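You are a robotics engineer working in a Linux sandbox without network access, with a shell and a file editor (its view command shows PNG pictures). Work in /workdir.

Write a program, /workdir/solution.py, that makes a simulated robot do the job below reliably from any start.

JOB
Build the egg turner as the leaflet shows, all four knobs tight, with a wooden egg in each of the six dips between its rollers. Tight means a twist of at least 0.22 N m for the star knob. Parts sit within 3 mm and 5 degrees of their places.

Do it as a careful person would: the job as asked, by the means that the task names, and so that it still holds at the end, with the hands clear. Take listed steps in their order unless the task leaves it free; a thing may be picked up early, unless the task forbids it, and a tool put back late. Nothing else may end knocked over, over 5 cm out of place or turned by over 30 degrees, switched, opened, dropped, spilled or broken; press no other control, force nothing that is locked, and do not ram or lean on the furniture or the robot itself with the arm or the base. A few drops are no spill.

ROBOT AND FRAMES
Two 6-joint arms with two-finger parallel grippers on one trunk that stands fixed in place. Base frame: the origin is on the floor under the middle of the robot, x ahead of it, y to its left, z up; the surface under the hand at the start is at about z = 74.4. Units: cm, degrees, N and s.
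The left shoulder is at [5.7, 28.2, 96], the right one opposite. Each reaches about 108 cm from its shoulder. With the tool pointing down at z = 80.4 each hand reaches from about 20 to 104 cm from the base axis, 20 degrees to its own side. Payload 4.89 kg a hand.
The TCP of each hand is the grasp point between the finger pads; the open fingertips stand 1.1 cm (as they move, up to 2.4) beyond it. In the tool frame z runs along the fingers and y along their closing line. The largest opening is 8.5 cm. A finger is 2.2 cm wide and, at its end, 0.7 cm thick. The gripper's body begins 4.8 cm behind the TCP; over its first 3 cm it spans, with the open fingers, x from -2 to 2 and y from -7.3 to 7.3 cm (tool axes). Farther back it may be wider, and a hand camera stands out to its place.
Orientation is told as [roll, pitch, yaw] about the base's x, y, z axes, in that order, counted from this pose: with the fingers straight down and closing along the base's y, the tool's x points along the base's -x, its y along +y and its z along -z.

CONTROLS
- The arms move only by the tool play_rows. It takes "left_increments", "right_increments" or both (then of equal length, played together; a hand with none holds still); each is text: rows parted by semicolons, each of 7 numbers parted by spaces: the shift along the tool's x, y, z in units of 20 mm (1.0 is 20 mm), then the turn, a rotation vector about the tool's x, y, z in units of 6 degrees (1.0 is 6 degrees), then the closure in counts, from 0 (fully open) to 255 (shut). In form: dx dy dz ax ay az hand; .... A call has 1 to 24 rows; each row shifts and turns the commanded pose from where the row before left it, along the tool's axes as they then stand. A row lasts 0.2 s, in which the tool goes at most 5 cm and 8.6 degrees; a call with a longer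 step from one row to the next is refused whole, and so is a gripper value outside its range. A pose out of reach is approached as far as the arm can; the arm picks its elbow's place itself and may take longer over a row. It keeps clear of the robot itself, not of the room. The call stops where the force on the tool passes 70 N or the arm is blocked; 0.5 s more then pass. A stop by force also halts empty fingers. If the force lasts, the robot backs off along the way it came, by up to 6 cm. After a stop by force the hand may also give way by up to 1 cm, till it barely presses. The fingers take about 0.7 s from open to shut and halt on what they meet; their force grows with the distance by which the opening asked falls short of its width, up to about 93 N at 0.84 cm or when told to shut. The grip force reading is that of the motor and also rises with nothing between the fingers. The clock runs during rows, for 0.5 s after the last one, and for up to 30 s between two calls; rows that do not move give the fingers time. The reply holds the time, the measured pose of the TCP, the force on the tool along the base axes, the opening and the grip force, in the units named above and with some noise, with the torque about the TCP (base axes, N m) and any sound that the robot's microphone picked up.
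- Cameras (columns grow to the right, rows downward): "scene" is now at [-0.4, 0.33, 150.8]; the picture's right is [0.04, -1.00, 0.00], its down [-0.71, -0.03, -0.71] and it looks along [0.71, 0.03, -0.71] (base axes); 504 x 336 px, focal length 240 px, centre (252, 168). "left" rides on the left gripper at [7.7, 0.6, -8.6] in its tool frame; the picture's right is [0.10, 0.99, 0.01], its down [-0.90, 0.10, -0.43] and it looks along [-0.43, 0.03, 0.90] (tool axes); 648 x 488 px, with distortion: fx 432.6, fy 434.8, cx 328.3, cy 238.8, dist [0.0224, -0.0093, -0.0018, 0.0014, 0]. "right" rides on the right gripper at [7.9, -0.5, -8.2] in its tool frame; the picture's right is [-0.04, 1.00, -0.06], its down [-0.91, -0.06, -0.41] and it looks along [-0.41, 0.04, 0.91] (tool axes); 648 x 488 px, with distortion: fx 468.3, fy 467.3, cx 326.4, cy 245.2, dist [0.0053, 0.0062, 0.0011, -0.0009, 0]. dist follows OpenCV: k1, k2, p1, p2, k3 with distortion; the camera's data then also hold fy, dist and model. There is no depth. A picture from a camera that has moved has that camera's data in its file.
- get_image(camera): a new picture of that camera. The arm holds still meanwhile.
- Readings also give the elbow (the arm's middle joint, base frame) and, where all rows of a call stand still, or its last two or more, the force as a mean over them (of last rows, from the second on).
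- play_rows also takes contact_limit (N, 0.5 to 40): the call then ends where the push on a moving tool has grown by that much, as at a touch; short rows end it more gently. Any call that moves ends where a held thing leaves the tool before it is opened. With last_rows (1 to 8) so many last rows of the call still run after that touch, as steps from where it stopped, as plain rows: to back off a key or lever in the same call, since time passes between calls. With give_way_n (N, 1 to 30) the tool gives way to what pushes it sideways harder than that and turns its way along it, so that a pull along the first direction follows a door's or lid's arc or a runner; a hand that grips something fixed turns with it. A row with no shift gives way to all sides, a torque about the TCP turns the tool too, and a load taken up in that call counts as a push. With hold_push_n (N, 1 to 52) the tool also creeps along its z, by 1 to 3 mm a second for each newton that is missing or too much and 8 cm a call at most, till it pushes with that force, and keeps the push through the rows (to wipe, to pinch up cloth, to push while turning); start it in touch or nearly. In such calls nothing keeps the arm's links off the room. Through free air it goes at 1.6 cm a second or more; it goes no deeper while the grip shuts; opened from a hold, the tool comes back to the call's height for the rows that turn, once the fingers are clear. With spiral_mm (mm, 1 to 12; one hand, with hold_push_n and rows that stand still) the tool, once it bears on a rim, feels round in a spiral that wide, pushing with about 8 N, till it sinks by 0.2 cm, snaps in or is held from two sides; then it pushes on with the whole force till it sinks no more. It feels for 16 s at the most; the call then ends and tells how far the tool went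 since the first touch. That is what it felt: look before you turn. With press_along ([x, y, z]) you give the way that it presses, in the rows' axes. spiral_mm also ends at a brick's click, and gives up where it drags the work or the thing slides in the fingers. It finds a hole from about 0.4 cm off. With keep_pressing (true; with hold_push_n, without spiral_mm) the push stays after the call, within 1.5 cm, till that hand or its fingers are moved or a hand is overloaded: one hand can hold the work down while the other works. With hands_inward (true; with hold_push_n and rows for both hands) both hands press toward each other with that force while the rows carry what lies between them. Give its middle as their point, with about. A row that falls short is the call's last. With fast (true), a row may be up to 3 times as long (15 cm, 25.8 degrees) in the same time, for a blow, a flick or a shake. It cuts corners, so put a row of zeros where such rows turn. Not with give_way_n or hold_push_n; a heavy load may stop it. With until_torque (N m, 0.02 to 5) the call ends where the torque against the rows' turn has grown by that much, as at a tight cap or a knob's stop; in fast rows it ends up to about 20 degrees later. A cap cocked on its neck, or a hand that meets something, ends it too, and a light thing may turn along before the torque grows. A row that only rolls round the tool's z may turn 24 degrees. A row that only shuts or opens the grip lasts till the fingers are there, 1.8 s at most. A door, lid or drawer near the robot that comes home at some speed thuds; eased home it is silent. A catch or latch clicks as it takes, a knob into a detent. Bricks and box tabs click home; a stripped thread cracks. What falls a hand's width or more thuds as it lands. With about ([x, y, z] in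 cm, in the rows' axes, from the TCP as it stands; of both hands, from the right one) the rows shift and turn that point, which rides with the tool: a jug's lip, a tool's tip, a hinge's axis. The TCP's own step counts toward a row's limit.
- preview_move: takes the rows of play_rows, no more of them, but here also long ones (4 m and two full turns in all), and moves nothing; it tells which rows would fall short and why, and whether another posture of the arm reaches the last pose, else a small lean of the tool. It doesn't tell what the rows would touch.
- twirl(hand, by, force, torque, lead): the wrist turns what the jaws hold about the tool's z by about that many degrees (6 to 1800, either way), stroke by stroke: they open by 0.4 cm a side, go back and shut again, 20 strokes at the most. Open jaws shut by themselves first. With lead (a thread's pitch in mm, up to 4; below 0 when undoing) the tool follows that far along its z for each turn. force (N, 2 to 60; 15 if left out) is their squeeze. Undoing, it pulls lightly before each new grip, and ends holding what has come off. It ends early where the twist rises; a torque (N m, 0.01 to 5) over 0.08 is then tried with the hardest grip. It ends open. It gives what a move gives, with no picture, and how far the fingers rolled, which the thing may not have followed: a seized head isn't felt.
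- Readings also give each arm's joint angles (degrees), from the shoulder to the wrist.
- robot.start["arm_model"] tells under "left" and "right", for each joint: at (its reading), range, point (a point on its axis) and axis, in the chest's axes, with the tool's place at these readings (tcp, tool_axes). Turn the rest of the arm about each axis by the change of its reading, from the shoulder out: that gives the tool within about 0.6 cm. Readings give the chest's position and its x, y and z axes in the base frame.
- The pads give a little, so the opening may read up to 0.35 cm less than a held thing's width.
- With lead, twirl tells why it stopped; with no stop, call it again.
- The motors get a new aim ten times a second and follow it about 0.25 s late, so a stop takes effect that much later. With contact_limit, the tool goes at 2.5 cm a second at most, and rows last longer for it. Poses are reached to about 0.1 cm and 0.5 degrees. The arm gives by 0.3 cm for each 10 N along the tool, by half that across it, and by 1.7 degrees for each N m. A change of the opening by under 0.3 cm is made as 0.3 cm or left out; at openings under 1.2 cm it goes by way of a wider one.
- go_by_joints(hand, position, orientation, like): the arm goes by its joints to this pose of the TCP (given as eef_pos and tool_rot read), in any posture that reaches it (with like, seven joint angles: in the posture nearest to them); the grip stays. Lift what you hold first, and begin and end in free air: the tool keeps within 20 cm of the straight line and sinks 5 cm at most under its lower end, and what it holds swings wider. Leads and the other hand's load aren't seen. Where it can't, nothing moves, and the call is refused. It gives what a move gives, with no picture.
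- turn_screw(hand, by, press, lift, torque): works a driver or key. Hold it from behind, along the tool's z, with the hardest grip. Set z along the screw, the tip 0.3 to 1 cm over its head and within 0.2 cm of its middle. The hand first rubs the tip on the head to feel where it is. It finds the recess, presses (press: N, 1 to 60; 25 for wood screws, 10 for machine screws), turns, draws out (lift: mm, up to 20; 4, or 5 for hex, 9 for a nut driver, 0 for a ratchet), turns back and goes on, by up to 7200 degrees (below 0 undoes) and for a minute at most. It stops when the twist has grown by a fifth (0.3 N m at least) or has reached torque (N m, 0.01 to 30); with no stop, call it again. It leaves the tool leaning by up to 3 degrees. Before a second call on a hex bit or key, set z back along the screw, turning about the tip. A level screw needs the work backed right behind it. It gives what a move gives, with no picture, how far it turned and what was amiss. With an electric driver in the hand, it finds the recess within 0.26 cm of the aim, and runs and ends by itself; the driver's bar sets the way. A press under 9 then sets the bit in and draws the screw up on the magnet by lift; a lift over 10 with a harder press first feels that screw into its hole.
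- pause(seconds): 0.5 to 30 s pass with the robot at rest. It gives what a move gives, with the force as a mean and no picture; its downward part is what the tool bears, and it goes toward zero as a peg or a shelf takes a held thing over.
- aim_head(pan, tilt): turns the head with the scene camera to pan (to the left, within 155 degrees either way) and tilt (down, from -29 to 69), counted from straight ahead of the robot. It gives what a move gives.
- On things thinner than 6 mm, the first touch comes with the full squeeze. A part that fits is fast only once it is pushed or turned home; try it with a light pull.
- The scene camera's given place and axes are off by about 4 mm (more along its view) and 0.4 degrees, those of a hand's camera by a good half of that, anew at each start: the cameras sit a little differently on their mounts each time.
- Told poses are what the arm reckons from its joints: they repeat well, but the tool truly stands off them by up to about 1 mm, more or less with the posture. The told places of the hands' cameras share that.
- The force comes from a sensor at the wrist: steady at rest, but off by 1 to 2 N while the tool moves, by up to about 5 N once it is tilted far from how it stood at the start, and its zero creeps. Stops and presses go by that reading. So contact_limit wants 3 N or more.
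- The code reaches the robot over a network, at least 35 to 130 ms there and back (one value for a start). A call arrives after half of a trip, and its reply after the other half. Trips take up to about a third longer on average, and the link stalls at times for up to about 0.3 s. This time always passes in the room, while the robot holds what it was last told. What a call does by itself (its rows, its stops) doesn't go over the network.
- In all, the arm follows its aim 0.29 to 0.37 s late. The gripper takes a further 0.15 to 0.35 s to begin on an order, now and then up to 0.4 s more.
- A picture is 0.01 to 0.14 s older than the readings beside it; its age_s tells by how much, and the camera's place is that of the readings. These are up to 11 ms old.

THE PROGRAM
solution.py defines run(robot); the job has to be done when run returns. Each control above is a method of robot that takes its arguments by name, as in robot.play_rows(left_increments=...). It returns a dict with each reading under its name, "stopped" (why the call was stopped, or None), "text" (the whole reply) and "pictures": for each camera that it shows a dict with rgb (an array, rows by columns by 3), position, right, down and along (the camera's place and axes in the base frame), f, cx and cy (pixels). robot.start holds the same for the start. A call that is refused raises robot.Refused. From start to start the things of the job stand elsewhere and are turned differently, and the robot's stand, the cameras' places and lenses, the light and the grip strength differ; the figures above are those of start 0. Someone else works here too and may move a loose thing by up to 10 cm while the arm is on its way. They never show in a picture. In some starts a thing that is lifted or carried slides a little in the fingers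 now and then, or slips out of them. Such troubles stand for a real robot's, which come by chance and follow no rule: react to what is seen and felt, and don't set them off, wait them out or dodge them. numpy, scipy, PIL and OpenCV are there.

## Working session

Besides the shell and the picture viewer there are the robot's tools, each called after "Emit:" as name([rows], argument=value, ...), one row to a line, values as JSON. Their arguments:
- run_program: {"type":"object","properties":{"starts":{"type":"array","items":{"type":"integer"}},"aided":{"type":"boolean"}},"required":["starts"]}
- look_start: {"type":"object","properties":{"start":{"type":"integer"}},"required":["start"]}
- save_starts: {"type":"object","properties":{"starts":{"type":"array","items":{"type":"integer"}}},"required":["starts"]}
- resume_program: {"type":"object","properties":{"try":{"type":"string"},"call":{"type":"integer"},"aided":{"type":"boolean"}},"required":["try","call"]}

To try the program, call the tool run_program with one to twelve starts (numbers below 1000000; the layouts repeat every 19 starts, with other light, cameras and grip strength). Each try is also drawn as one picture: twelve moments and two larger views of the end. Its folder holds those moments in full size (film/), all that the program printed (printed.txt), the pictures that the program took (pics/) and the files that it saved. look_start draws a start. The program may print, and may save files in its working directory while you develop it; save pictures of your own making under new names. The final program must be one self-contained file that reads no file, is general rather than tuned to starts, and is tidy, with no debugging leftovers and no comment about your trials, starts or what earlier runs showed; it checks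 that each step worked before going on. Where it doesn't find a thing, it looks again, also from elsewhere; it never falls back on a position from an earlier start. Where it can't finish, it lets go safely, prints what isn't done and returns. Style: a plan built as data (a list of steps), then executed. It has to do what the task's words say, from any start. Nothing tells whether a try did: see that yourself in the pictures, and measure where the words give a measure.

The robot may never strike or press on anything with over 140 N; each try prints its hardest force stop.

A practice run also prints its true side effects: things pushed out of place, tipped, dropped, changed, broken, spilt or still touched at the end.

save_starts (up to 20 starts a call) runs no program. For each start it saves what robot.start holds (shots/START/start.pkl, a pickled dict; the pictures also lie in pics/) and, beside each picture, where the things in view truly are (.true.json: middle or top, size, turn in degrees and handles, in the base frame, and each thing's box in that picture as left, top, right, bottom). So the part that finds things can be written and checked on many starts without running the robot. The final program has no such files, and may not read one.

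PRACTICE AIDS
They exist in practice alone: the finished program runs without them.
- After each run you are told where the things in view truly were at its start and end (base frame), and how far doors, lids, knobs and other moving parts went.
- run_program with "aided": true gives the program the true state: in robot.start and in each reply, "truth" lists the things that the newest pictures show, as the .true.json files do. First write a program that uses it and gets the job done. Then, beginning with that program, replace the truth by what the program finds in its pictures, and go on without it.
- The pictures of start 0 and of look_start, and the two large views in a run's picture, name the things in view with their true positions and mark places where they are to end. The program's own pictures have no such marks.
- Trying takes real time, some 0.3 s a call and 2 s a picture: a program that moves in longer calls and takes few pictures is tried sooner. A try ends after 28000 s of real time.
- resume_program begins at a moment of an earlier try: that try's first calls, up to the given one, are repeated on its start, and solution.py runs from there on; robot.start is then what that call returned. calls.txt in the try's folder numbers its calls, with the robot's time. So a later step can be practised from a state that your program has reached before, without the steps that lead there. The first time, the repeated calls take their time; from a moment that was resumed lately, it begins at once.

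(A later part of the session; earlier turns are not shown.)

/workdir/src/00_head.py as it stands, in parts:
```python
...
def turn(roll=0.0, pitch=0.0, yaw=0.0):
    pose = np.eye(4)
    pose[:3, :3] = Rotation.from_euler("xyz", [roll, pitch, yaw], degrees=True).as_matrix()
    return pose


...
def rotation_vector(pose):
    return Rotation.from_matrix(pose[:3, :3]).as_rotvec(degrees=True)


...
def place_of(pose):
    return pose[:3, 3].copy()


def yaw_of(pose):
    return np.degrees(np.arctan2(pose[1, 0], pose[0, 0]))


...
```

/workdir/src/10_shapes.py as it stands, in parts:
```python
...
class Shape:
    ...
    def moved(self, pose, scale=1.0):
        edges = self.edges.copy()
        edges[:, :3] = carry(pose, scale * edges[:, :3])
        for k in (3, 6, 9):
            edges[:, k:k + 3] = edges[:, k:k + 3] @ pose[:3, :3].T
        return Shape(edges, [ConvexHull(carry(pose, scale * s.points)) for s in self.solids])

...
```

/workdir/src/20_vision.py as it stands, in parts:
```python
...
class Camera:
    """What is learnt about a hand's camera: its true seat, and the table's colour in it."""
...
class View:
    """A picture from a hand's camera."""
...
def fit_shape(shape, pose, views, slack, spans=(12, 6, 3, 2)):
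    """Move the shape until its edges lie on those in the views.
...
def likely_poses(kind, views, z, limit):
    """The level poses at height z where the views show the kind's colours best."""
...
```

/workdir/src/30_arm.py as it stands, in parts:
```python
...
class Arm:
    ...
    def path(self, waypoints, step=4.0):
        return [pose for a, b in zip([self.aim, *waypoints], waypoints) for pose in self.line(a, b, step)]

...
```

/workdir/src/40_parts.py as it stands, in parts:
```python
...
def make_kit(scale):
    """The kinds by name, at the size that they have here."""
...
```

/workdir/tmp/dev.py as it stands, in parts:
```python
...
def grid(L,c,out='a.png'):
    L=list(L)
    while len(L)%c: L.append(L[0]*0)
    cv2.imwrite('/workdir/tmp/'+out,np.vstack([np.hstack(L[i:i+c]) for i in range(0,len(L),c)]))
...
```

```bash
cd /workdir && cat src/20_vision.py
```

```text
# ---------------------------------------------------------------- pictures

def ramp(values, zero, one):
    return np.clip((values - zero) / (one - zero), 0, 1)


def tip_length(opening):
    """How far the fingertips stand beyond the TCP."""
    return np.sqrt(5.7 ** 2 - (opening / 2 - 0.63) ** 2) - 3.3


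def finger_solids(opening):
    """Corner points of the fingers and their links, in the tool frame."""
    half, tip = opening / 2, tip_length(opening)
    pad = [(half - 0.1, tip + 0.1), (half + 0.8, tip + 0.1), (half + 1.8, tip - 1.0),
           (half + 2.0, tip - 4.0), (half - 0.1, tip - 4.0)]
    link = [(half - 0.1, tip - 3.6), (half + 3.4, tip - 3.6), (half + 4.5, -7.0), (0.3, -7.0)]
    return [np.array([(x, side * y, z) for x in (-width, width) for y, z in outline])
            for side in (-1, 1) for outline, width in ((pad, 1.3), (link, 2.1))]


@dataclass
class Camera:
    """What is learnt about a hand's camera: its true seat, and the table's colour in it."""
    seat: np.ndarray = field(default_factory=lambda: np.eye(4))
    table: np.ndarray = None


class View:
    """A picture from a hand's camera."""

    def __init__(self, picture, camera, tool, opening):
        self.camera, self.tool = camera, tool
        self.told = shift(*picture["position"])
        self.told[:3, :3] = np.array([picture[k] for k in ("right", "down", "along")]).T
        self.focal = np.array([picture["f"], picture.get("fy", picture["f"])])
        self.centre = np.array([picture["cx"], picture["cy"]])
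        self.distortion = np.array(picture.get("dist", np.zeros(5)))
        self.rgb = cv2.GaussianBlur(np.asarray(picture["rgb"], np.float32), (0, 0), 0.7)
        self.clear = np.zeros(self.rgb.shape[:2], np.float32)
        self.clear[3:-3, 3:-3] = 1
        self.cover(carry(tool, points) for points in finger_solids(opening))
        self._tones = None

    @property
    def pose(self):
        return self.told @ self.camera.seat

    def pixels(self, points):
        """The pixels of points that are given in the camera's frame."""
        depth = np.maximum(points[..., 2], 0.3)
        x, y = (np.clip(points[..., k] / depth, -9, 9) for k in (0, 1))
        k1, k2, p1, p2, k3 = self.distortion
        r2 = np.minimum(x * x + y * y, 1.5)
        gain = 1 + r2 * (k1 + r2 * (k2 + r2 * k3)) + 2 * (p1 * y + p2 * x)
        return np.stack([x * gain + p2 * r2, y * gain + p1 * r2], -1) * self.focal + self.centre

    def project(self, points):
        return self.pixels(carry(inv(self.pose), points))

    def cover(self, solids):
        """Leave out the pixels behind these convex sets of points."""
        for points in solids:
            hull = cv2.convexHull(self.project(points).round().astype(np.int32))
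            cv2.fillConvexPoly(self.clear, hull, 0)
            cv2.polylines(self.clear, [hull], True, 0, 9)

    def normal_colours(self):
        """Redness, blueness and brightness of each pixel, counted from the table's."""
        logs = np.log(self.rgb + 8) - self.camera.table
        return logs[..., 0] - logs[..., 1], logs[..., 2] - logs[..., 1], logs[..., 1]

    @property
    def tones(self):
        """For each tone, how much each pixel looks like it (0 to 1)."""
        if self._tones is None:
            red, blue, light = self.normal_colours()
            is_blue = ramp(blue - red, 0.18, 0.34)
            self._tones = {
                TABLE: ramp(red, 0.14, 0.07) * (1 - is_blue) * ramp(light, -1.2, -0.8),
                PALE: ramp(light, 0.0, 0.3) * ramp(red - blue, 0.42, 0.3) * ramp(red + blue, 0.03, 0.13)
                      * (1 - is_blue),
                WHITE: ramp(light, -0.5, -0.2) * ramp(red - blue, 0.36, 0.24) * ramp(red + blue, 0.06, 0.16)
                       * (1 - is_blue),
                WOOD: ramp(red - blue, 0.2, 0.36) * ramp(red, 0.12, 0.26) * ramp(red, 0.85, 0.7),
                BLUE: is_blue,
                RED: ramp(red, 0.55, 0.8),
                BLACK: ramp(light - 1.5 * np.clip(red + blue, 0, 0.25), -0.5, -0.8)
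                       * ramp(np.abs(red - blue - 0.05), 0.35, 0.2),
                PLAIN: np.ones_like(light),
                BORE: np.ones_like(light),
            }
        return self._tones


def sample(image, pixels):
    pixels = pixels.astype(np.float32)
    return cv2.remap(image, pixels[..., 0], pixels[..., 1], cv2.INTER_LINEAR,
                     borderMode=cv2.BORDER_REPLICATE)


def match_edges(view, shape, to_camera, span):
    """Look for the shape's edges within span pixels of where they should show.

    Gives the model's points, their normals in the picture, the pixels found, and
    how sure each of them is.
    """
    edges = shape.seen_from(inv(to_camera)[:3, 3])
    points, tones = edges[:, :3], edges[:, 13]
    at = view.pixels(carry(to_camera, points))
    keep = carry(to_camera, points)[:, 2] > 1
    if keep.any():
        keep &= sample(view.clear, at[None])[0] > 0.99
    if not keep.any():
        return np.zeros((0, 3)), np.zeros((0, 2)), np.zeros((0, 2)), np.zeros(0)
    edges, points, tones, at = edges[keep], points[keep], tones[keep], at[keep]
    along = unit(view.pixels(carry(to_camera, points + 0.02 * edges[:, 3:6])) - at)
    normal = along[:, ::-1] * [1, -1]
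    outward = edges[:, 9:12] + edges[:, 6:9] * (edges[:, 12:13] == 0)
    normal *= np.sign(((view.pixels(carry(to_camera, points + 0.02 * outward)) - at) * normal).sum(1))[:, None]

    steps = np.arange(-span - 3, span + 3.1, 0.5)
    line = at[:, None] + steps[None, :, None] * normal[:, None]
    colour = sum(sample(view.rgb, line + k * along[:, None]) for k in (-1, 0, 1)) / 3
    like = np.zeros(line.shape[:2])
    for tone in np.unique(tones):
        like[tones == tone] = sample(view.tones[int(tone)], line[tones == tone])
    change = colour[:, 8:-4] - colour[:, 4:-8]
    grey = change.mean(2)
    slope = np.sqrt(grey ** 2 + 4 * ((change - grey[..., None]) ** 2).mean(2))
    inside, outside = like[:, :-12], like[:, 12:]
    fitting = inside * (1 - 0.75 * outside)
    fitting[tones == PLAIN] = 1
    fitting[tones == BORE] = grey[tones == BORE] > 0
    fitting[tones == PALE] *= grey[tones == PALE] < 0
    peak = np.zeros(slope.shape, bool)
    peak[:, 1:-1] = (slope[:, 1:-1] >= slope[:, :-2]) & (slope[:, 1:-1] > slope[:, 2:])
    strength = peak * fitting * slope / (colour[:, 6:-6].mean(2) + 25)
    best = (strength * np.exp(-0.7 * (steps[6:-6] / span) ** 2)).argmax(1).clip(1, slope.shape[1] - 2)
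    rows = np.arange(len(best))
    before, top, after = (slope[rows, best + k] for k in (-1, 0, 1))
    between = np.clip(0.25 * (before - after) / (before - 2 * top + after - 1e-6), -0.5, 0.5)
    found = at + (steps[6:-6][best] + between)[:, None] * normal
    return points, normal, found, ramp(strength[rows, best], 0.015, 0.06)


@dataclass
class Fit:
    pose: np.ndarray
    support: float   # the share of the edges in view that were found in place
    count: int       # how many were in view
    scale: float
    seat: np.ndarray


def fit_shape(shape, pose, views, slack, spans=(12, 6, 3, 2)):
    """Move the shape until its edges lie on those in the views.

    slack tells how far each unknown may be off (0 holds it): the shift and the turn
    in the shape's own axes, then its scale, then the shift and turn of the camera's seat.
    """
    slack = np.r_[slack, np.zeros(13 - len(slack))]
    free = np.flatnonzero(slack)
    unknowns = np.zeros(13)

    def to_cameras(x):
        thing = pose @ twist(x[:6]) @ np.diag([1 + x[6]] * 3 + [1])
        seat = twist(x[7:])
        return [inv(view.pose @ seat) @ thing for view in views]

    def misses(x):
        return np.concatenate([((view.pixels(carry(to_camera, points)) - found) * normal).sum(1)
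                               for view, to_camera, (points, normal, found, _)
                               in zip(views, to_cameras(x), matches)])

    for span in spans:
        matches = [match_edges(view, shape, to_camera, span)
                   for view, to_camera in zip(views, to_cameras(unknowns))]
        sure = np.concatenate([match[3] for match in matches])
        for width in (0.7, 0.4, 0.25):
            miss = misses(unknowns)
            slopes = np.array([misses(unknowns + 1e-4 * np.eye(13)[k]) - miss for k in free]) / 1e-4
            weighted = slopes * sure / (1 + (miss / (width * span + 0.2)) ** 2) ** 2
            prior = 1 / slack[free] ** 2
            unknowns[free] -= np.linalg.solve(weighted @ slopes.T + np.diag(prior),
                                              weighted @ miss + prior * unknowns[free])
    support = (sure * ramp(np.abs(misses(unknowns)), spans[-1] + 0.5, spans[-1] / 2)).sum() / max(len(sure), 1)
    return Fit(pose @ twist(unknowns[:6]), support, len(sure), 1 + unknowns[6], twist(unknowns[7:]))


# ---------------------------------------------------------------- maps of the table

CELL = 0.25
MAP = np.stack(np.meshgrid(np.arange(48, 128, CELL), np.arange(-66, 82, CELL), indexing="ij"), -1)


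def map_layers(views, tone, z):
    """A tone on the level plane at height z, and where it is seen, for each view."""
    points = np.dstack([MAP, np.full(MAP.shape[:2], z)])
    pixels = [view.project(points) for view in views]
    seen = np.array([sample(view.clear, at) for view, at in zip(views, pixels)])
    return seen * [sample(view.tones[tone], at) for view, at in zip(views, pixels)], seen


def stencil(outline, yaw):
    corners = carry(turn(yaw=yaw), np.c_[outline, np.zeros(len(outline))])[:, 1::-1] / CELL
    half = int(np.linalg.norm(corners, axis=1).max()) + 2
    image = np.zeros((2 * half + 1,) * 2, np.uint8)
    cv2.fillPoly(image, [((corners + half) * 16).round().astype(np.int32)], 1, shift=4)
    return image.astype(np.float32) / image.sum()


def likely_poses(kind, views, z, limit):
    """The level poses at height z where the views show the kind's colours best."""
    layers = {}
    for tone, height, _, _ in kind.patches:
        if (tone, height) not in layers:
            values, seen = map_layers(views, tone, z + height)
            layers[tone, height] = (values.sum(0) / (seen.sum(0) + 0.05)).astype(np.float32)
    best, yaws = np.full(MAP.shape[:2], -9.0), np.zeros(MAP.shape[:2])
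    for yaw in kind.yaws:
        score = sum(weight * cv2.filter2D(layers[tone, height], -1, stencil(outline, yaw))
                    for tone, height, weight, outline in kind.patches)
        yaws[score > best] = yaw
        best = np.maximum(best, score)
    poses = []
    while len(poses) < limit and best.max() > 0.2:
        cell = np.unravel_index(best.argmax(), best.shape)
        poses.append(shift(*MAP[cell], z) @ turn(yaw=yaws[cell]))
        local = np.abs((MAP - MAP[cell]) @ poses[-1][:2, :2])
        best[(local < np.array(kind.half) + 1.2).all(-1)] = -9
    return poses
```

```bash
cd /workdir && cat src/30_arm.py src/40_parts.py
```

```text
# ---------------------------------------------------------------- arms

WIDE_OPEN = 8.52
STRETCH = 81.0       # how far the wrist may get from the shoulder's axis
SPIN = 168.0         # how far the last joint may turn either way


class Arm:
    """One arm with its gripper and camera. It keeps count of the commanded pose."""

    def __init__(self, link, name):
        self.link, self.name = link, name
        self.side = 1 if name == "left" else -1
        self.camera = Camera()
        self.aim = self.pose
        self.asked = WIDE_OPEN
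        model = link.robot.start["arm_model"][name]
        points, axes = np.array(model["point"]), np.array(model["axis"])
        self.shoulder = points[0] + link.reply["chest position"]
        self.side_step = abs((points[5] - points[0]) @ axes[1])
        self.wrist_step = abs((points[6] - points[5]) @ axes[5])
        self.tool_length = abs((model["tcp"] - points[5]) @ axes[6])

    def reading(self, what):
        return self.link.reply[f"{self.name}_{what}"]

    @property
    def pose(self):
        return shift(*self.reading("eef_pos")) @ turn(*self.reading("tool_rot")) @ DOWN

    @property
    def opening(self):
        return self.reading("grip_width")

    def posture(self, pose):
        """For a tool pose: the arm's stretch, its heading and the last joint's angle."""
        wrist = place_of(pose) - self.tool_length * pose[:3, 2] - self.shoulder
        heading = np.arctan2(wrist[1], wrist[0]) + self.side * np.arcsin(self.side_step / np.hypot(*wrist[:2]))
        across = np.array([-np.sin(heading), np.cos(heading), 0])
        ahead = unit(np.cross(pose[:3, 2], across))
        stretch = np.linalg.norm(np.cross(wrist - self.wrist_step * ahead, across))
        spin = np.arctan2(-pose[:3, 1] @ ahead, -pose[:3, 0] @ ahead)
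        return stretch, np.degrees(heading), np.degrees(spin)

    def reaches(self, pose, spare=0.0):
        stretch, _, spin = self.posture(pose)
        return stretch < STRETCH - spare and abs(spin) < SPIN - 5 * spare

    def within_reach(self, pose):
        """The pose, drawn level toward the shoulder as far as it has to be."""
        inward = unit((self.shoulder - place_of(pose)) * [1, 1, 0])
        while self.posture(pose)[0] > STRETCH + 0.35:
            pose = shift(*(0.1 * inward)) @ pose
        return pose

    def line(self, start, end, step):
        """Poses from start to end that keep the last joint within its range."""
        def parts(pose):
            _, heading, spin = self.posture(pose)
            yaw = heading + spin + wrap(np.degrees(np.arctan2(-pose[0, 1], pose[1, 1])) - heading - spin)
            return np.r_[place_of(pose), rotation_vector(turn(yaw=-yaw) @ pose @ DOWN), yaw]

        first, change = parts(start), parts(end) - parts(start)
        count = int(max(np.linalg.norm(change[:3]) / step, np.linalg.norm(change[3:]) / 8.0)) + 1
        while True:
            poses = [self.within_reach(shift(*x[:3]) @ turn(yaw=x[6]) @ twist([0, 0, 0, *x[3:6]]) @ DOWN)
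                     for x in first + np.arange(1, count + 1)[:, None] / count * change]
            if all(np.linalg.norm(place_of(a - b)) < 4.9 for a, b in zip([start] + poses, poses)):
                return poses
            count += 1

    def rows(self, poses):
        closure = int(round(np.clip((WIDE_OPEN - self.asked) * 30, 0, 255)))
        steps = [inv(a) @ b for a, b in zip([self.aim] + poses, poses)]
        self.aim = poses[-1]
        return "; ".join(" ".join(f"{v:.5f}" for v in (*place_of(step) / 2, *rotation_vector(step) / 6))
                         + f" {closure}" for step in steps)

    def play(self, poses, **options):
        return self.link.play({self: poses}, **options)

    def path(self, waypoints, step=4.0):
        return [pose for a, b in zip([self.aim, *waypoints], waypoints) for pose in self.line(a, b, step)]

    def go(self, *waypoints, step=4.0):
        """Move through free air."""
        stopped = self.play(self.path(waypoints, step))
        if stopped:
            raise Trouble(f"the {self.name} arm was stopped: {stopped}")
        off = np.r_[place_of(self.aim - self.pose), rotation_vector(self.aim @ inv(self.pose))]
        play = np.repeat([0.06, 0.28], 3)
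        excess = twist(np.clip(off, -play, play) - off)
        self.aim = self.aim.copy()
        self.aim[:3, 3] += excess[:3, 3]
        self.aim[:3, :3] = excess[:3, :3] @ self.aim[:3, :3]

    def feel(self, target, force, step=0.45):
        """Move until a touch; tells whether there was one."""
        return bool(self.play(self.path([target], step), contact_limit=force))

    def grip(self, opening):
        self.asked = opening
        self.play([self.aim])
        return self.opening

    def look(self):
        picture = self.link.robot.get_image(camera=self.name)["pictures"][self.name]
        return View(picture, self.camera, self.pose, self.opening)


class Link:
    """The calls to the robot, and its last readings."""

    def __init__(self, robot):
        self.robot, self.reply = robot, robot.start

    def call(self, control, **arguments):
        try:
            self.reply = getattr(self.robot, control)(**arguments)
        except self.robot.Refused as refusal:
            raise Trouble(f"{control} was refused: {refusal}") from refusal
        return self.reply

    def play(self, paths, **options):
        """Play equally long lists of poses, one for each arm; tells why they stopped, if they did."""
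        for first in range(0, len(next(iter(paths.values()))), 24):
            rows = {f"{arm.name}_increments": arm.rows(poses[first:first + 24]) for arm, poses in paths.items()}
            stopped = "refused"
            try:
                stopped = self.call("play_rows", **rows, **options)["stopped"]
            finally:
                if stopped:
                    for arm in paths:
                        arm.aim = arm.pose
            if stopped:
                return stopped
        return None


# ---------------------------------------------------------------- the kit, at scale 1

# In the board's frame the origin is under its middle, x runs along the rails and y toward the posts.
BOARD_TOP, RAIL_TOP, STRIP_TOP, STUD_TOP, POST_TOP = 1.8, 5.4, 6.5, 7.3, 7.45
STUD_X, PLAIN_ROW, POST_ROW, BAR_ROW = 13.5, -9.7, 6.9, 9.4
NOTCHES = (-9.3, -3.1, 3.1, 9.3)
AXLE_HEIGHT, ROLLER_ROW, WAIST = 4.7, -1.4, 3.5


def board_shape():
    shape = prism(oblong(16, 11.4), 0, BOARD_TOP, PALE, crease=True, top_only=True)
    for x, y in itertools.product((-STUD_X, STUD_X), (PLAIN_ROW, POST_ROW)):
        shape += lathe([(BOARD_TOP, 0.297), (STUD_TOP, 0.297)], PLAIN).moved(shift(x, y))
    fork = [(1.38, BOARD_TOP), (1.38, POST_TOP), (0.9, POST_TOP), (0.7, POST_TOP - 0.25), (0.7, 6.0)]
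    post = prism(fork + [(-x, z) for x, z in fork[::-1]], -0.58, 0.58, PLAIN)
    for x0, x1, top in ((-1.38, 1.38, 6.0), (-1.38, -0.7, POST_TOP), (0.7, 1.38, POST_TOP)):
        post += block(x0, x1, BOARD_TOP, top, -0.58, 0.58)
    for x in (-6.2, 6.2):
        shape += post.moved(shift(x, BAR_ROW) @ turn(90, 0, 90))
    return shape


def rail_shape():
    notch = [(0.78, 3.58), (0.58, 3.33), (0.58, 2.4), (-0.58, 2.4), (-0.58, 3.33), (-0.78, 3.58)]
    outline = [(-14.8, 3.58), (-14.8, 0.04), (14.8, 0.04), (14.8, 3.58)]
    outline += [(at + x, z) for at in NOTCHES[::-1] for x, z in notch]
    shape = prism(outline, -0.895, 0.895, WOOD).moved(turn(roll=90)) + block(-14.8, 14.8, -0.9, 0.9, 0, 2.4)
    for x0, x1 in zip((-15.45, *NOTCHES), (*NOTCHES, 15.45)):
        shape += block(x0 + 0.65, x1 - 0.65, -0.9, 0.9, 0, 3.58)
    return shape + bore(-STUD_X, 3.5, 0.372) + bore(STUD_X, 3.5, 0.372)


def strip_shape():
    return (prism(oblong(14.77, 0.85), 0.05, 1.07, BLUE) + block(-14.77, 14.77, -0.86, 0.86, 0.05, 1.07)
            + bore(-STUD_X, 1.0, 0.372) + bore(STUD_X, 1.0, 0.372))


def bar_shape():
    quarter = [(8.05, -0.585), (8.05, -1.08), (8.8, -1.08), (8.8, -0.585), (11.49, -0.585)]
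    half = [(-x, y) for x, y in quarter[::-1]] + quarter
    return (prism(half + [(-x, -y) for x, y in half], 0.04, 1.17, RED)
            + block(-11.49, 11.49, -0.585, 0.585, 0.04, 1.17)
            + block(8.05, 8.8, -1.08, 1.08, 0.04, 1.17) + block(-8.8, -8.05, -1.08, 1.08, 0.04, 1.17)
            + lathe([(1.2, 0.6), (2.3, 1.0), (3.2, 0.6)], WOOD).bulk())


def roller_shape():
    body = [(-7, 2.22), (-WAIST, 1.63), (0, 2.22), (WAIST, 1.63), (7, 2.22)]
    return (lathe([(-9.2, 0.49), (-7, 0.49)], PLAIN) + lathe(body, PLAIN) + lathe([(7, 0.49), (10, 0.49)], PLAIN)
            + lathe([(10, 1.59), (11.56, 1.59)], BLACK)).moved(turn(pitch=90))


def knob_shape():
    star = ring(36) * (1.35 + 0.146 * np.cos(np.arange(36) * np.pi / 3))[:, None]
    return (prism(star, 1.3, 2.35, BLACK) + lathe([(1.3, 1.24), (2.35, 1.24)], BLACK).bulk()
            + lathe([(0, 0.85), (0.8, 0.85)], BLACK))


def egg_shape():
    angles = np.radians(np.linspace(-80, 80, 21))
    profile = zip(2.64 * np.sin(angles), 1.97 * np.cos(angles) * (1 - 0.106 * np.sin(angles)))
    return lathe(list(profile), WHITE).moved(turn(pitch=90))


def tray_shape():
    return prism(oblong(18.3, 3.1), 0, 1.3, WOOD)


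def patch(tone, height, outline, margin, weight=1.0):
    """A tone that fills an outline but not the margin round it."""
    outline = np.array(outline, float)
    middle = outline.mean(0)
    growth = 1 + margin / np.abs(outline - middle).max(0)
    share = 1 / (growth.prod() - 1)
    return [(tone, height, weight * (1 + share), outline),
            (tone, height, -weight * (1 + share), middle + (outline - middle) * growth)]


@dataclass
class Kind:
    """A kind of thing. Its x axis is its long one."""
    name: str
    shape: Shape
    patches: list    # its colours seen from above: tone, height, weight, outline
    yaws: range      # the turns at which to look for it
    half: tuple      # half its length and width
    rest: float      # the height of its origin over the table
    slack: tuple     # how unsure its pose is before a fit


def make_kit(scale):
    """The kinds by name, at the size that they have here."""
    wheel = np.array(oblong(0.9, 1.6)) + [10.8, 0]
    kinds = [
        Kind("board", board_shape(), patch(PALE, BOARD_TOP, oblong(16, 11.4), 2.0),
             range(0, 180, 4), (16, 11.4), 0.0, (1, 1, 0.1, 0, 0, 3)),
        Kind("tray", tray_shape(), patch(TABLE, 1.3, oblong(18.3, 3.1), 1.2, -0.7)
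             + patch(WOOD, 1.3, oblong(18.3, 3.1), 1.2, 0.6),
             range(46, 136, 2), (18.3, 3.1), 0.0, (1, 1, 0.1, 0, 0, 3)),
        Kind("rail", rail_shape(), patch(WOOD, 2.2, oblong(14.8, 1.1), 2.0),
             range(0, 180, 2), (14.8, 0.9), 0.0, (1, 1, 0.05, 0, 0, 3)),
        Kind("strip", strip_shape(), patch(BLUE, 0.7, oblong(14.8, 0.9), 1.2),
             range(0, 180, 2), (14.8, 0.9), 0.0, (1, 1, 0.05, 0, 0, 3)),
        Kind("bar", bar_shape(), patch(RED, 0.7, oblong(11.5, 0.7), 1.2),
             range(0, 180, 2), (11.5, 1.1), 0.0, (1, 1, 0.05, 0, 0, 3)),
        Kind("roller", roller_shape(), patch(BLACK, 0.0, wheel, 1.2, 0.6) + patch(WOOD, 0.5, oblong(7, 1.9), 1.2, 0.6),
             range(0, 360, 5), (11.6, 2.2), 2.7, (1, 1, 0.3, 0, 1, 5)),
        Kind("knob", knob_shape(), patch(BLACK, 1.8, 1.4 * ring(16), 1.2),
             range(1), (1.5, 1.5), 0.0, (1, 1, 0.05, 0, 0, 20)),
        Kind("egg", egg_shape(), patch(WHITE, 0.0, ring(16) * [2.6, 1.95], 1.0),
             range(0, 180, 15), (2.65, 2.0), 2.4, (1, 1, 0.4, 0, 5, 20)),
    ]
    for kind in kinds:
        kind.shape = kind.shape.moved(np.eye(4), scale)
        kind.patches = [(tone, scale * z, weight, scale * outline) for tone, z, weight, outline in kind.patches]
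        kind.half, kind.rest = scale * np.array(kind.half), scale * kind.rest
    return {kind.name: kind for kind in kinds}
```

```bash
cd /workdir && cat tmp/hook.py tmp/x1.py tmp/dev.py
```

```text
# ---- development only
import pickle as _pk, time as _tm
_n=[0]
def _look(self):
    pic=self.link.robot.get_image(camera=self.name)["pictures"][self.name]
    v=View(pic,self.camera,self.pose,self.opening); v.id=_n[0]; _n[0]+=1
    d=dict(pic); d['rgb']=cv2.imencode('.png',d['rgb'])[1]
    _pk.dump(dict(pic=d,hand=self.name,tool=self.pose,opening=self.opening,seat=self.camera.seat,table=self.camera.table),open('v%03d.pkl'%v.id,'wb'))
    return v
Arm.look=_look
def tool(x,y,z,lean=0,yaw=0): return shift(x,y,z)@turn(0,-lean,yaw)@DOWN
def run(robot):
    link=Link(robot); L,R=Arm(link,'left'),Arm(link,'right')
    R.go(tool(48,-42,106))
    for p in [(64,52,112,10),(66,30,112,12),(62,8,110,3),(70,3,101,8),(78,15,100,5,-90),(74,0,100,0,70)]:
        L.go(tool(*p)); L.look()
    print(np.round(L.posture(L.pose),1),L.reading('joint angles'))
    L.go(tool(48,42,106))
    for p in [(64,-40,112,10),(66,-22,112,12),(62,-3,110,3),(70,3,101,8),(78,-8,100,5,90),(74,6,100,0,-70)]:
        R.go(tool(*p)); R.look()
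    print(np.round(R.posture(R.pose),1),R.reading('joint angles'))
    R.go(tool(48,-42,106))
import glob,pickle,json,numpy as np,cv2,sys,os,re
np.set_printoptions(precision=3,suppress=True,linewidth=170)
exec(''.join(open(f).read() for f in sorted(glob.glob('/workdir/src/*.py'))))
def pklview(run,name,cam,h):
    d=pickle.load(open(glob.glob(f'/workdir/runs/{run}*')[0]+f'/{name}.pkl','rb')); r=d['read']
    return View(d,cam,shift(*r[h+'_eef_pos'])@turn(*r[h+'_tool_rot'])@DOWN,r[h+'_grip_width'])
def draw(view,items,k=1,span=3):
    im=cv2.resize((255*(view.rgb/255)**0.8*(0.6+0.4*view.clear[...,None])).astype('u1')[:,:,::-1],None,fx=k,fy=k,interpolation=cv2.INTER_CUBIC)
    for sh,pose in items:
        T=inv(view.pose)@pose; P,n,f,w=match_edges(view,sh,T,span)
        if not len(P): continue
        for a,b,c in zip(view.pixels(carry(T,P)),f,w):
            ok=c>.5 and np.linalg.norm(a-b)<span/2
            cv2.circle(im,tuple(((a+.5)*k*8-4).round().astype(int)),8,(0,255,0) if ok else (255,0,255),-1,cv2.LINE_AA,3)
    return im[::-1,::-1].copy()
def grid(L,c,out='a.png'):
    L=list(L)
    while len(L)%c: L.append(L[0]*0)
    cv2.imwrite('/workdir/tmp/'+out,np.vstack([np.hstack(L[i:i+c]) for i in range(0,len(L),c)]))
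def dimfit(build,d0,pose,views,s,slack,spans=(6,4,3,2,2),quiet=False):
    """fit named dimensions together with the pose"""
    from scipy.optimize import least_squares
    names=list(d0); d=np.array([d0[k] for k in names],float); slack=np.array(slack,float)
    for span in spans:
        sh=build(**dict(zip(names,d))).moved(np.eye(4),s); E=sh.edges
        J=np.array([(build(**dict(zip(names,d+1e-6*e))).edges[:,:3]*s-E[:,:3])/1e-6 for e in np.eye(len(d))])
        M=[]
        for v in views:
            P,n,f,w=match_edges(v,sh,inv(v.pose)@pose,span)
            idx=np.array([np.abs(E[:,:3]-p).sum(1).argmin() for p in P],int); M.append((P,n,f,w,J[:,idx]))
        def res(x):
            T=pose@twist(x[:6]*(slack>0))
            return np.concatenate([w*((v.pixels(carry(inv(v.pose)@T,P+np.tensordot(x[6:],j,1)))-f)*n).sum(1) for v,(P,n,f,w,j) in zip(views,M)]+[x[:6]*.1,x[6:]*1])
        r=least_squares(res,np.zeros(6+len(d)),loss='cauchy',f_scale=span/4)
        pose=pose@twist(r.x[:6]*(slack>0)); d=d+r.x[6:]
    if not quiet: print({k:round(float(v),3) for k,v in zip(names,d)},place_of(pose),round(yaw_of(pose),2),'med',np.median(np.abs(r.fun)).round(2))
    return build(**dict(zip(names,d))).moved(np.eye(4),s),pose
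```

```bash
cd /workdir && cat >> tmp/dev.py <<'EOF'

def load(run,n,cams=None):
    """view n of a run folder (glob prefix); cams: dict hand->Camera to share, else the saved one"""
    folder=run if os.path.isdir(run) else (glob.glob(f'/workdir/runs/{run}')+glob.glob(f'/workdir/runs/{run}*'))[0]
    d=pickle.load(open(folder+'/v%03d.pkl'%n,'rb')); p=dict(d['pic']); p['rgb']=cv2.imdecode(p['rgb'],1)
    cam=cams[d['hand']] if cams else Camera(d['seat'],d['table'])
    v=View(p,cam,d['tool'],d['opening']); v.id=n; v.hand=d['hand']
    return v
def truth(s):
    return json.load(open(f'/workdir/shots/{s}/pics/000_scene.true.json'))['things']
def plain(v,k=1):
    return cv2.resize(v.rgb.astype('u1')[::-1,::-1,::-1].copy(),None,fx=k,fy=k,interpolation=cv2.INTER_AREA)
EOF
cat > tmp/t1.py <<'EOF'
exec(open('/workdir/tmp/dev.py').read())
grid([plain(load('010_start3',n),.62) for n in range(12)],4)
for t in truth(3): print(t)
EOF
python3 tmp/t1.py; nproc
```

```text
{'name': 'turner base board', 'centre': [85.2, 6.9, 77.6], 'size': [34.6, 24.6, 8.0], 'yaw': 97.0, 'tilt': 0, 'foot_top_z': [73.6, 81.6], 'box': [227, 137, 293, 174]}
{'name': 'notched rail', 'centre': [90.6, 48.6, 75.5], 'size': [32.0, 1.9, 3.9], 'yaw': 174.0, 'tilt': 0, 'foot_top_z': [73.6, 77.5], 'box': [175, 128, 202, 166]}
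{'name': 'blue keeper strip', 'centre': [84.1, 40.4, 74.2], 'size': [32.0, 1.9, 1.2], 'yaw': 6.0, 'tilt': 0, 'foot_top_z': [73.6, 74.8], 'box': [193, 138, 208, 176]}
{'name': 'notched rail', 'centre': [83.8, 58.9, 75.5], 'size': [32.0, 1.9, 3.9], 'yaw': 179.0, 'tilt': 0, 'foot_top_z': [73.6, 77.5], 'box': [154, 133, 182, 173]}
{'name': 'blue keeper strip', 'centre': [80.1, 35.8, 74.2], 'size': [32.0, 1.9, 1.2], 'yaw': 7.0, 'tilt': 0, 'foot_top_z': [73.6, 74.8], 'box': [200, 142, 213, 182]}
{'name': 'red push bar', 'centre': [85.0, 27.3, 75.3], 'size': [24.9, 2.4, 3.5], 'yaw': 5.0, 'tilt': 0, 'foot_top_z': [73.6, 77.0], 'box': [219, 142, 228, 172]}
{'name': 'beech roller', 'centre': [89.1, -17.9, 76.6], 'size': [4.7, 22.5, 4.7], 'yaw': -102.0, 'tilt': 0, 'foot_top_z': [74.2, 78.9], 'box': [296, 140, 309, 168]}
{'name': 'beech roller', 'centre': [87.7, -24.7, 76.6], 'size': [4.7, 22.5, 4.7], 'yaw': -102.0, 'tilt': 0, 'foot_top_z': [74.2, 78.9], 'box': [309, 142, 321, 171]}
{'name': 'beech roller', 'centre': [86.3, -31.4, 76.6], 'size': [4.7, 22.5, 4.7], 'yaw': -102.0, 'tilt': 0, 'foot_top_z': [74.2, 78.9], 'box': [323, 145, 333, 174]}
{'name': 'beech roller', 'centre': [84.9, -38.2, 76.6], 'size': [4.7, 22.5, 4.7], 'yaw': -102.0, 'tilt': 0, 'foot_top_z': [74.2, 78.9], 'box': [336, 147, 347, 177]}
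{'name': 'white wooden egg', 'centre': [65.5, 26.2, 76.3], 'size': [4.2, 5.7, 4.2], 'yaw': -64.0, 'tilt': 4, 'foot_top_z': [74.0, 78.6], 'box': [213, 173, 222, 183]}
{'name': 'white wooden egg', 'centre': [65.8, 19.4, 76.3], 'size': [4.2, 5.7, 4.2], 'yaw': 86.0, 'tilt': 4, 'foot_top_z': [74.0, 78.6], 'box': [226, 174, 235, 184]}
{'name': 'white wooden egg', 'centre': [66.1, 12.7, 76.3], 'size': [4.2, 5.7, 4.2], 'yaw': -96.0, 'tilt': 4, 'foot_top_z': [74.0, 78.6], 'box': [239, 175, 248, 185]}
{'name': 'white wooden egg', 'centre': [66.3, 6.1, 76.3], 'size': [4.2, 5.7, 4.2], 'yaw': 107.0, 'tilt': 4, 'foot_top_z': [74.0, 78.6], 'box': [253, 175, 262, 185]}
{'name': 'white wooden egg', 'centre': [66.6, -0.6, 76.3], 'size': [4.2, 5.7, 4.2], 'yaw': -84.0, 'tilt': 4, 'foot_top_z': [74.0, 78.6], 'box': [266, 176, 275, 187]}
{'name': 'white wooden egg', 'centre': [66.2, -7.4, 76.3], 'size': [4.2, 5.7, 4.2], 'yaw': 112.0, 'tilt': 5, 'foot_top_z': [74.0, 78.7], 'box': [280, 178, 289, 188]}
2
```

View /workdir/tmp/a.png

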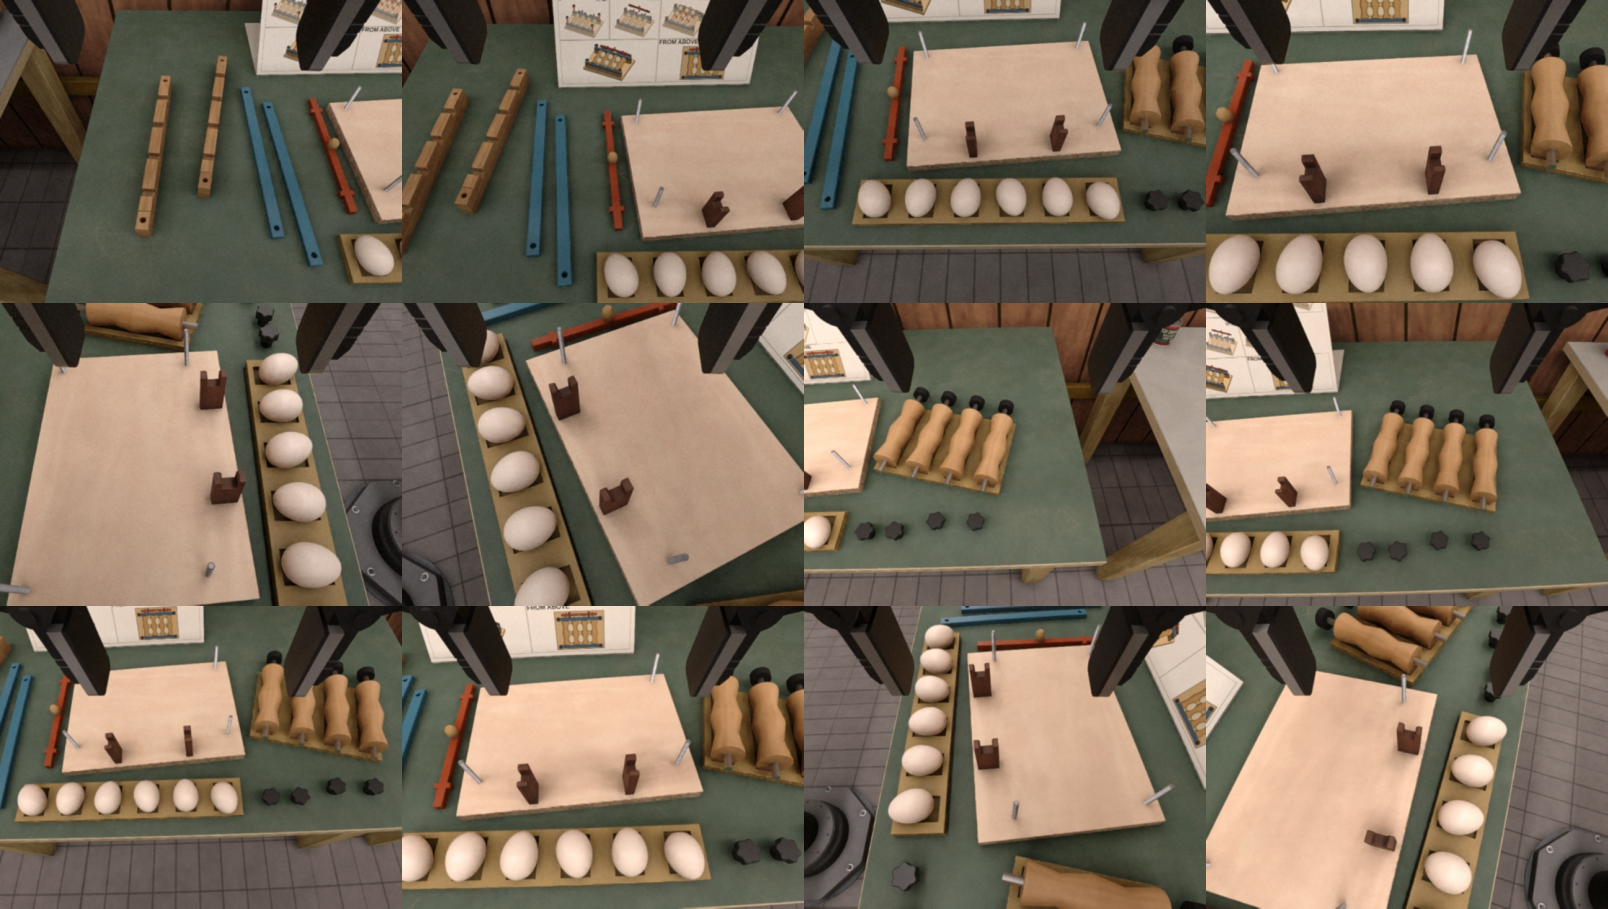

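```bash
cd /workdir && cat > tmp/t1.py <<'EOF'
exec(open('/workdir/tmp/dev.py').read())
for s in (1,2,3,4,6,8,9,10,11,13,14,15):
    out=[]
    for n in (0,2,3,5,6,8,9,11):
        v=load(f'010_start{s}',n); L=np.log(v.rgb[v.clear>0]+8)[::7]
        g=L[:,1]-np.maximum(L[:,0],L[:,2]); t=np.median(L[g>np.quantile(g,.88)],0)
        out.append('%.2f/%.2f/%.2f'%(t[0]-t[1],t[2]-t[1],t[1]))
    print(s,' '.join(out))
grid([plain(load(f'010_start{s}',8),.5) for s in (1,2,3,4,6,8,9,10,11,13,14,15)],4)
EOF
python3 tmp/t1.py
```

```text
1 -0.15/-0.24/5.04 -0.15/-0.24/5.06 -0.14/-0.24/4.94 -0.14/-0.23/5.03 -0.02/-0.18/4.95 -0.01/-0.17/4.88 -0.01/-0.18/4.83 -0.00/-0.17/4.79
2 -0.13/-0.33/4.87 -0.13/-0.32/4.87 -0.13/-0.33/4.86 -0.12/-0.33/4.88 -0.16/-0.20/4.98 -0.15/-0.21/4.90 -0.16/-0.24/4.94 -0.14/-0.21/4.89
3 -0.10/-0.19/4.45 -0.10/-0.18/4.40 -0.10/-0.19/4.47 -0.09/-0.18/4.37 -0.08/-0.17/4.70 -0.08/-0.18/4.53 -0.08/-0.18/4.58 -0.07/-0.17/4.69
4 -0.22/-0.29/4.67 -0.22/-0.29/4.66 -0.22/-0.30/4.62 -0.21/-0.29/4.72 -0.10/-0.21/4.86 -0.10/-0.23/4.67 -0.11/-0.24/4.61 -0.09/-0.22/4.71
6 -0.10/-0.26/4.80 -0.10/-0.26/4.78 -0.11/-0.26/4.79 -0.10/-0.26/4.79 -0.08/-0.19/4.88 -0.08/-0.19/4.75 -0.09/-0.20/4.78 -0.08/-0.19/4.76
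8 -0.02/-0.20/4.49 -0.03/-0.22/4.46 -0.02/-0.23/4.54 -0.01/-0.22/4.53 -0.19/-0.34/4.99 -0.19/-0.37/4.85 -0.19/-0.37/4.87 -0.18/-0.37/4.81
9 -0.21/-0.34/4.58 -0.21/-0.32/4.64 -0.21/-0.33/4.60 -0.20/-0.33/4.68 -0.19/-0.27/4.82 -0.19/-0.28/4.80 -0.19/-0.30/4.64 -0.18/-0.27/4.74
10 -0.17/-0.24/4.91 -0.17/-0.24/4.93 -0.17/-0.24/4.86 -0.16/-0.24/4.93 -0.13/-0.13/4.92 -0.12/-0.13/4.84 -0.12/-0.13/4.71 -0.11/-0.12/4.81
11 -0.19/-0.19/4.28 -0.19/-0.17/4.38 -0.19/-0.18/4.31 -0.18/-0.17/4.27 -0.09/-0.10/4.50 -0.09/-0.10/4.45 -0.09/-0.10/4.38 -0.08/-0.10/4.36
13 -0.09/-0.13/4.67 -0.09/-0.13/4.68 -0.09/-0.13/4.72 -0.08/-0.12/4.63 -0.12/-0.20/4.69 -0.12/-0.20/4.64 -0.12/-0.20/4.73 -0.11/-0.20/4.68
14 -0.06/-0.35/4.74 -0.06/-0.36/4.69 -0.06/-0.36/4.67 -0.06/-0.38/4.66 -0.07/-0.37/4.84 -0.07/-0.38/4.79 -0.07/-0.38/4.83 -0.07/-0.39/4.84
15 -0.12/-0.39/4.80 -0.11/-0.39/4.79 -0.11/-0.39/4.76 -0.10/-0.38/4.75 -0.12/-0.21/4.79 -0.12/-0.22/4.75 -0.12/-0.21/4.80 -0.11/-0.19/4.80
```

View /workdir/tmp/a.png

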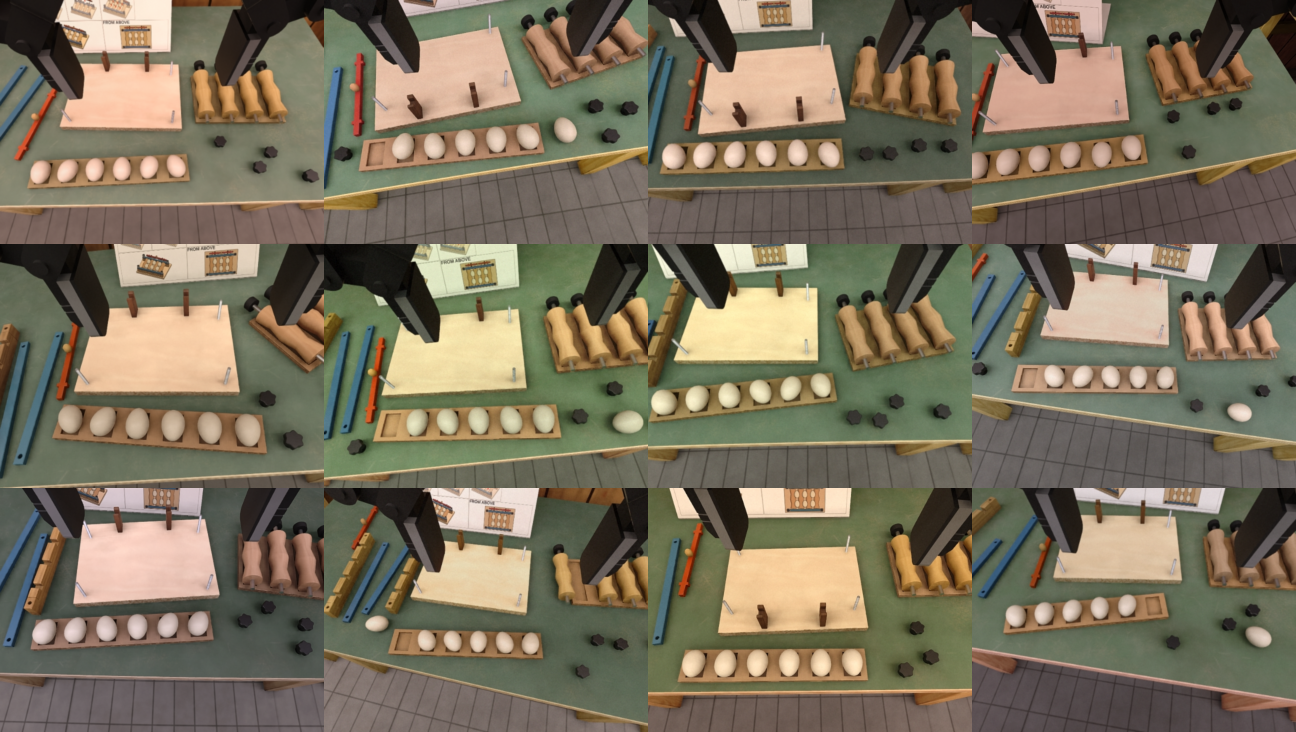

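```bash
cd /workdir && python3 - <<'EOF'
import re
s=open('src/20_vision.py').read()
s=s.replace('''def sample(image, pixels):''','''def table_colour(views):
    """The logarithm of the table's colour; the table is the greenest large thing in view."""
    logs = np.log(np.vstack([view.rgb[view.clear > 0][::11] for view in views]) + 8)
    hues = logs - logs[:, 1:2]
    green = -hues[:, ::2].max(1)
    chosen = green > np.quantile(green, 0.85)
    for _ in range(3):
        chosen = np.linalg.norm(hues - np.median(hues[chosen], 0), axis=1) < 0.07
    return np.median(logs[chosen], 0)


def sample(image, pixels):''')
open('src/20_vision.py','w').write(s)
EOF
cat > tmp/t2.py <<'EOF'
exec(open('/workdir/tmp/dev.py').read())
import time
res={}
for s in (1,2,3,4,6,8,9,10,11,13,14,15):
    cams={'left':Camera(),'right':Camera()}
    V=[load(f'010_start{s}',n,cams) for n in range(12)]
    cams['left'].table=table_colour(V[:3]); cams['right'].table=table_colour(V[6:9])
    T=truth(s)[0]; kit=make_kit(1.0); b=kit['board']
    print(s,'truth',T['centre'][:2],T['foot_top_z'][0],T['yaw'],round(T['size'][0]/32,3))
    for h,vs in (('left',V[:6]),('right',V[6:])):
        t0=time.time()
        c=likely_poses(b,vs[1:3],74.2,2)
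        fits=[fit_shape(b.shape,p@turn(yaw=y),vs[1:3],[1,1,.5,0,0,3,.05],(24,12,6,3,2)) for p in c for y in (0,180)]
        f=max(fits,key=lambda f:f.support); pose,sc=f.pose,f.scale
        sup=[round(f.support,2) for f in fits]
        for sp in ((16,8,4,3),(4,3,2)):
            f=fit_shape(b.shape.moved(np.eye(4),sc),pose,vs[1:],[1,1,1,0,0,3,.05,.3,.3,.3,.4,.4,.4],sp)
            pose,sc=f.pose,sc*f.scale; cams[h].seat=cams[h].seat@f.seat
        print('  ',h,sup,place_of(pose).round(2),round(yaw_of(pose),2),round(sc,4),round(f.support,2),place_of(cams[h].seat).round(2),rotation_vector(cams[h].seat).round(2),round(time.time()-t0,1))
    res[s]=(cams['left'].__dict__,cams['right'].__dict__,pose,sc)
pickle.dump(res,open('/workdir/tmp/cal010.pkl','wb'))
EOF
python3 tmp/t2.py
```

```text
1 truth [87.7, 3.0] 74.0 -97.0 0.947
   left [np.float64(0.5), np.float64(0.96), np.float64(0.35), np.float64(0.37)] [87.71  2.98 74.68] -97.06 0.9446 0.97 [-0.31  0.13 -0.57] [-0.29  0.07  0.12] 1.0
   right [np.float64(0.51), np.float64(0.97), np.float64(0.4), np.float64(0.35)] [87.67  2.97 74.09] -97.09 0.9483 0.97 [-0.13  0.16 -0.55] [-0.2   0.17 -0.01] 1.0
2 truth [86.2, 7.9] 74.0 97.0 1.047
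   left [np.float64(0.97), np.float64(0.52), np.float64(0.42), np.float64(0.47)] [86.18  7.89 74.06] 97.01 1.0452 0.97 [-0.02  0.17 -0.41] [-0.04 -0.21 -0.1 ] 1.0
   right [np.float64(0.99), np.float64(0.58), np.float64(0.37), np.float64(0.35)] [86.2   7.89 74.19] 96.93 1.0468 0.98 [ 0.05  0.05 -0.53] [0.06 0.19 0.34] 1.0
3 truth [85.2, 6.9] 73.6 97.0 1.081
   left [np.float64(0.95), np.float64(0.54), np.float64(0.46), np.float64(0.53)] [85.27  6.93 73.31] 96.68 1.0831 0.97 [ 0.06 -0.32  0.23] [0.05 0.4  0.23] 1.0
   right [np.float64(0.99), np.float64(0.57), np.float64(0.47), np.float64(0.55)] [85.23  6.99 73.52] 96.72 1.083 0.98 [ 0.08 -0.04 -0.17] [ 0.03 -0.14 -0.08] 1.0
4 truth [86.7, 13.0] 73.7 -88.0 1.041
   left [np.float64(0.52), np.float64(0.96), np.float64(0.31), np.float64(0.37)] [86.64 13.13 73.81] -87.5 1.0394 0.96 [ 0.14  0.31 -0.6 ] [-0.1  -0.07 -0.14] 1.0
   right [np.float64(0.57), np.float64(0.98), np.float64(0.11), np.float64(0.2)] [86.64 13.06 73.89] -87.64 1.0386 0.97 [-0.23  0.17 -0.24] [-0.14 -0.01  0.19] 1.0
6 truth [86.2, 2.7] 73.8 -93.0 1.053
   left [np.float64(0.53), np.float64(0.98), np.float64(0.46), np.float64(0.44)] [86.19  2.67 73.65] -93.19 1.0523 0.98 [-0.19 -0.1   0.5 ] [-0.14  0.25  0.16] 1.0
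   right [np.float64(0.5), np.float64(0.97), np.float64(0.24), np.float64(0.41)] [86.22  2.69 73.64] -93.23 1.0544 0.97 [-0.02 -0.27  0.23] [ 0.04 -0.09  0.07] 1.0
8 truth [84.7, 9.3] 74.1 -92.0 1.034
   left [np.float64(0.5), np.float64(0.97), np.float64(0.42), np.float64(0.51)] [84.72  9.34 74.24] -92.24 1.0359 0.97 [-0.37  0.1  -0.24] [-0.45  0.39 -0.2 ] 1.0
   right [np.float64(0.53), np.float64(0.98), np.float64(0.48), np.float64(0.39)] [84.73  9.32 73.95] -92.37 1.0354 0.97 [ 0.13 -0.23 -0.18] [-0.25 -0.28 -0.03] 1.0
9 truth [88.1, 13.0] 73.4 -88.0 1.003
   left [np.float64(0.51), np.float64(0.97), np.float64(0.44), np.float64(0.46)] [88.01 13.05 73.61] -87.88 1.0053 0.97 [-0.04  0.51 -0.17] [ 0.13  0.04 -0.09] 1.0
   right [np.float64(0.56), np.float64(0.97), np.float64(0.54), np.float64(0.68)] [87.99 12.98 73.26] -88.08 1.0028 0.96 [-0.38 -0.28  0.43] [-0.13  0.   -0.07] 0.9
10 truth [90.3, 5.1] 74.0 -88.0 0.928
   left [np.float64(0.53), np.float64(0.99), np.float64(0.21), np.float64(0.25)] [90.33  5.05 74.26] -88.23 0.9301 0.98 [-0.1   0.14 -0.  ] [-0.04 -0.11  0.13] 1.0
   right [np.float64(0.54), np.float64(0.99), np.float64(0.24), np.float64(0.19)] [90.32  5.11 74.  ] -88.27 0.9302 0.98 [0.14 0.01 0.33] [ 0.06  0.07 -0.19] 1.0
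11 truth [85.9, 2.1] 73.2 -85.0 0.972
   left [np.float64(0.51), np.float64(0.98), np.float64(0.36), np.float64(0.31)] [85.79  2.28 73.3 ] -84.78 0.9716 0.98 [-0.18  0.14 -0.19] [-0.07  0.18  0.13] 1.0
   right [np.float64(0.55), np.float64(0.98), np.float64(0.44), np.float64(0.39)] [85.89  2.12 73.38] -84.94 0.9736 0.98 [-0.21 -0.02 -0.13] [ 0.1  -0.1   0.25] 1.0
13 truth [89.3, 5.1] 73.8 -93.0 0.947
   left [np.float64(0.5), np.float64(0.97), np.float64(0.31), np.float64(0.43)] [89.29  5.04 73.63] -93.1 0.9458 0.97 [-0.2  -0.14  0.26] [-0.13  0.01 -0.04] 1.0
   right [np.float64(0.54), np.float64(0.99), np.float64(0.44), np.float64(0.41)] [89.22  5.06 74.08] -93.11 0.9429 0.98 [ 0.15  0.16 -0.52] [-0.22  0.02  0.14] 1.0
14 truth [81.2, 3.6] 73.2 98.0 0.928
   left [np.float64(0.99), np.float64(0.52), np.float64(0.37), np.float64(0.34)] [81.11  3.64 73.61] 98.12 0.9247 0.98 [-0.33  0.07 -0.5 ] [-0.22  0.14  0.06] 1.0
   right [np.float64(0.98), np.float64(0.45), np.float64(0.49), np.float64(0.55)] [81.14  3.57 73.78] 97.83 0.9267 0.98 [-0.09  0.32 -0.43] [ 0.19 -0.16 -0.01] 1.0
15 truth [94.1, 5.0] 73.8 -85.0 0.966
   left [np.float64(0.53), np.float64(0.98), np.float64(0.44), np.float64(0.46)] [94.13  5.07 74.65] -85.0 0.9625 0.96 [-0.05  0.64 -0.89] [-0.01  0.16 -0.21] 1.0
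   right [np.float64(0.53), np.float64(0.98), np.float64(0.39), np.float64(0.43)] [94.16  5.06 73.81] -85.11 0.9648 0.97 [-0.17  0.08 -0.08] [ 0.09 -0.21  0.08] 0.9
```

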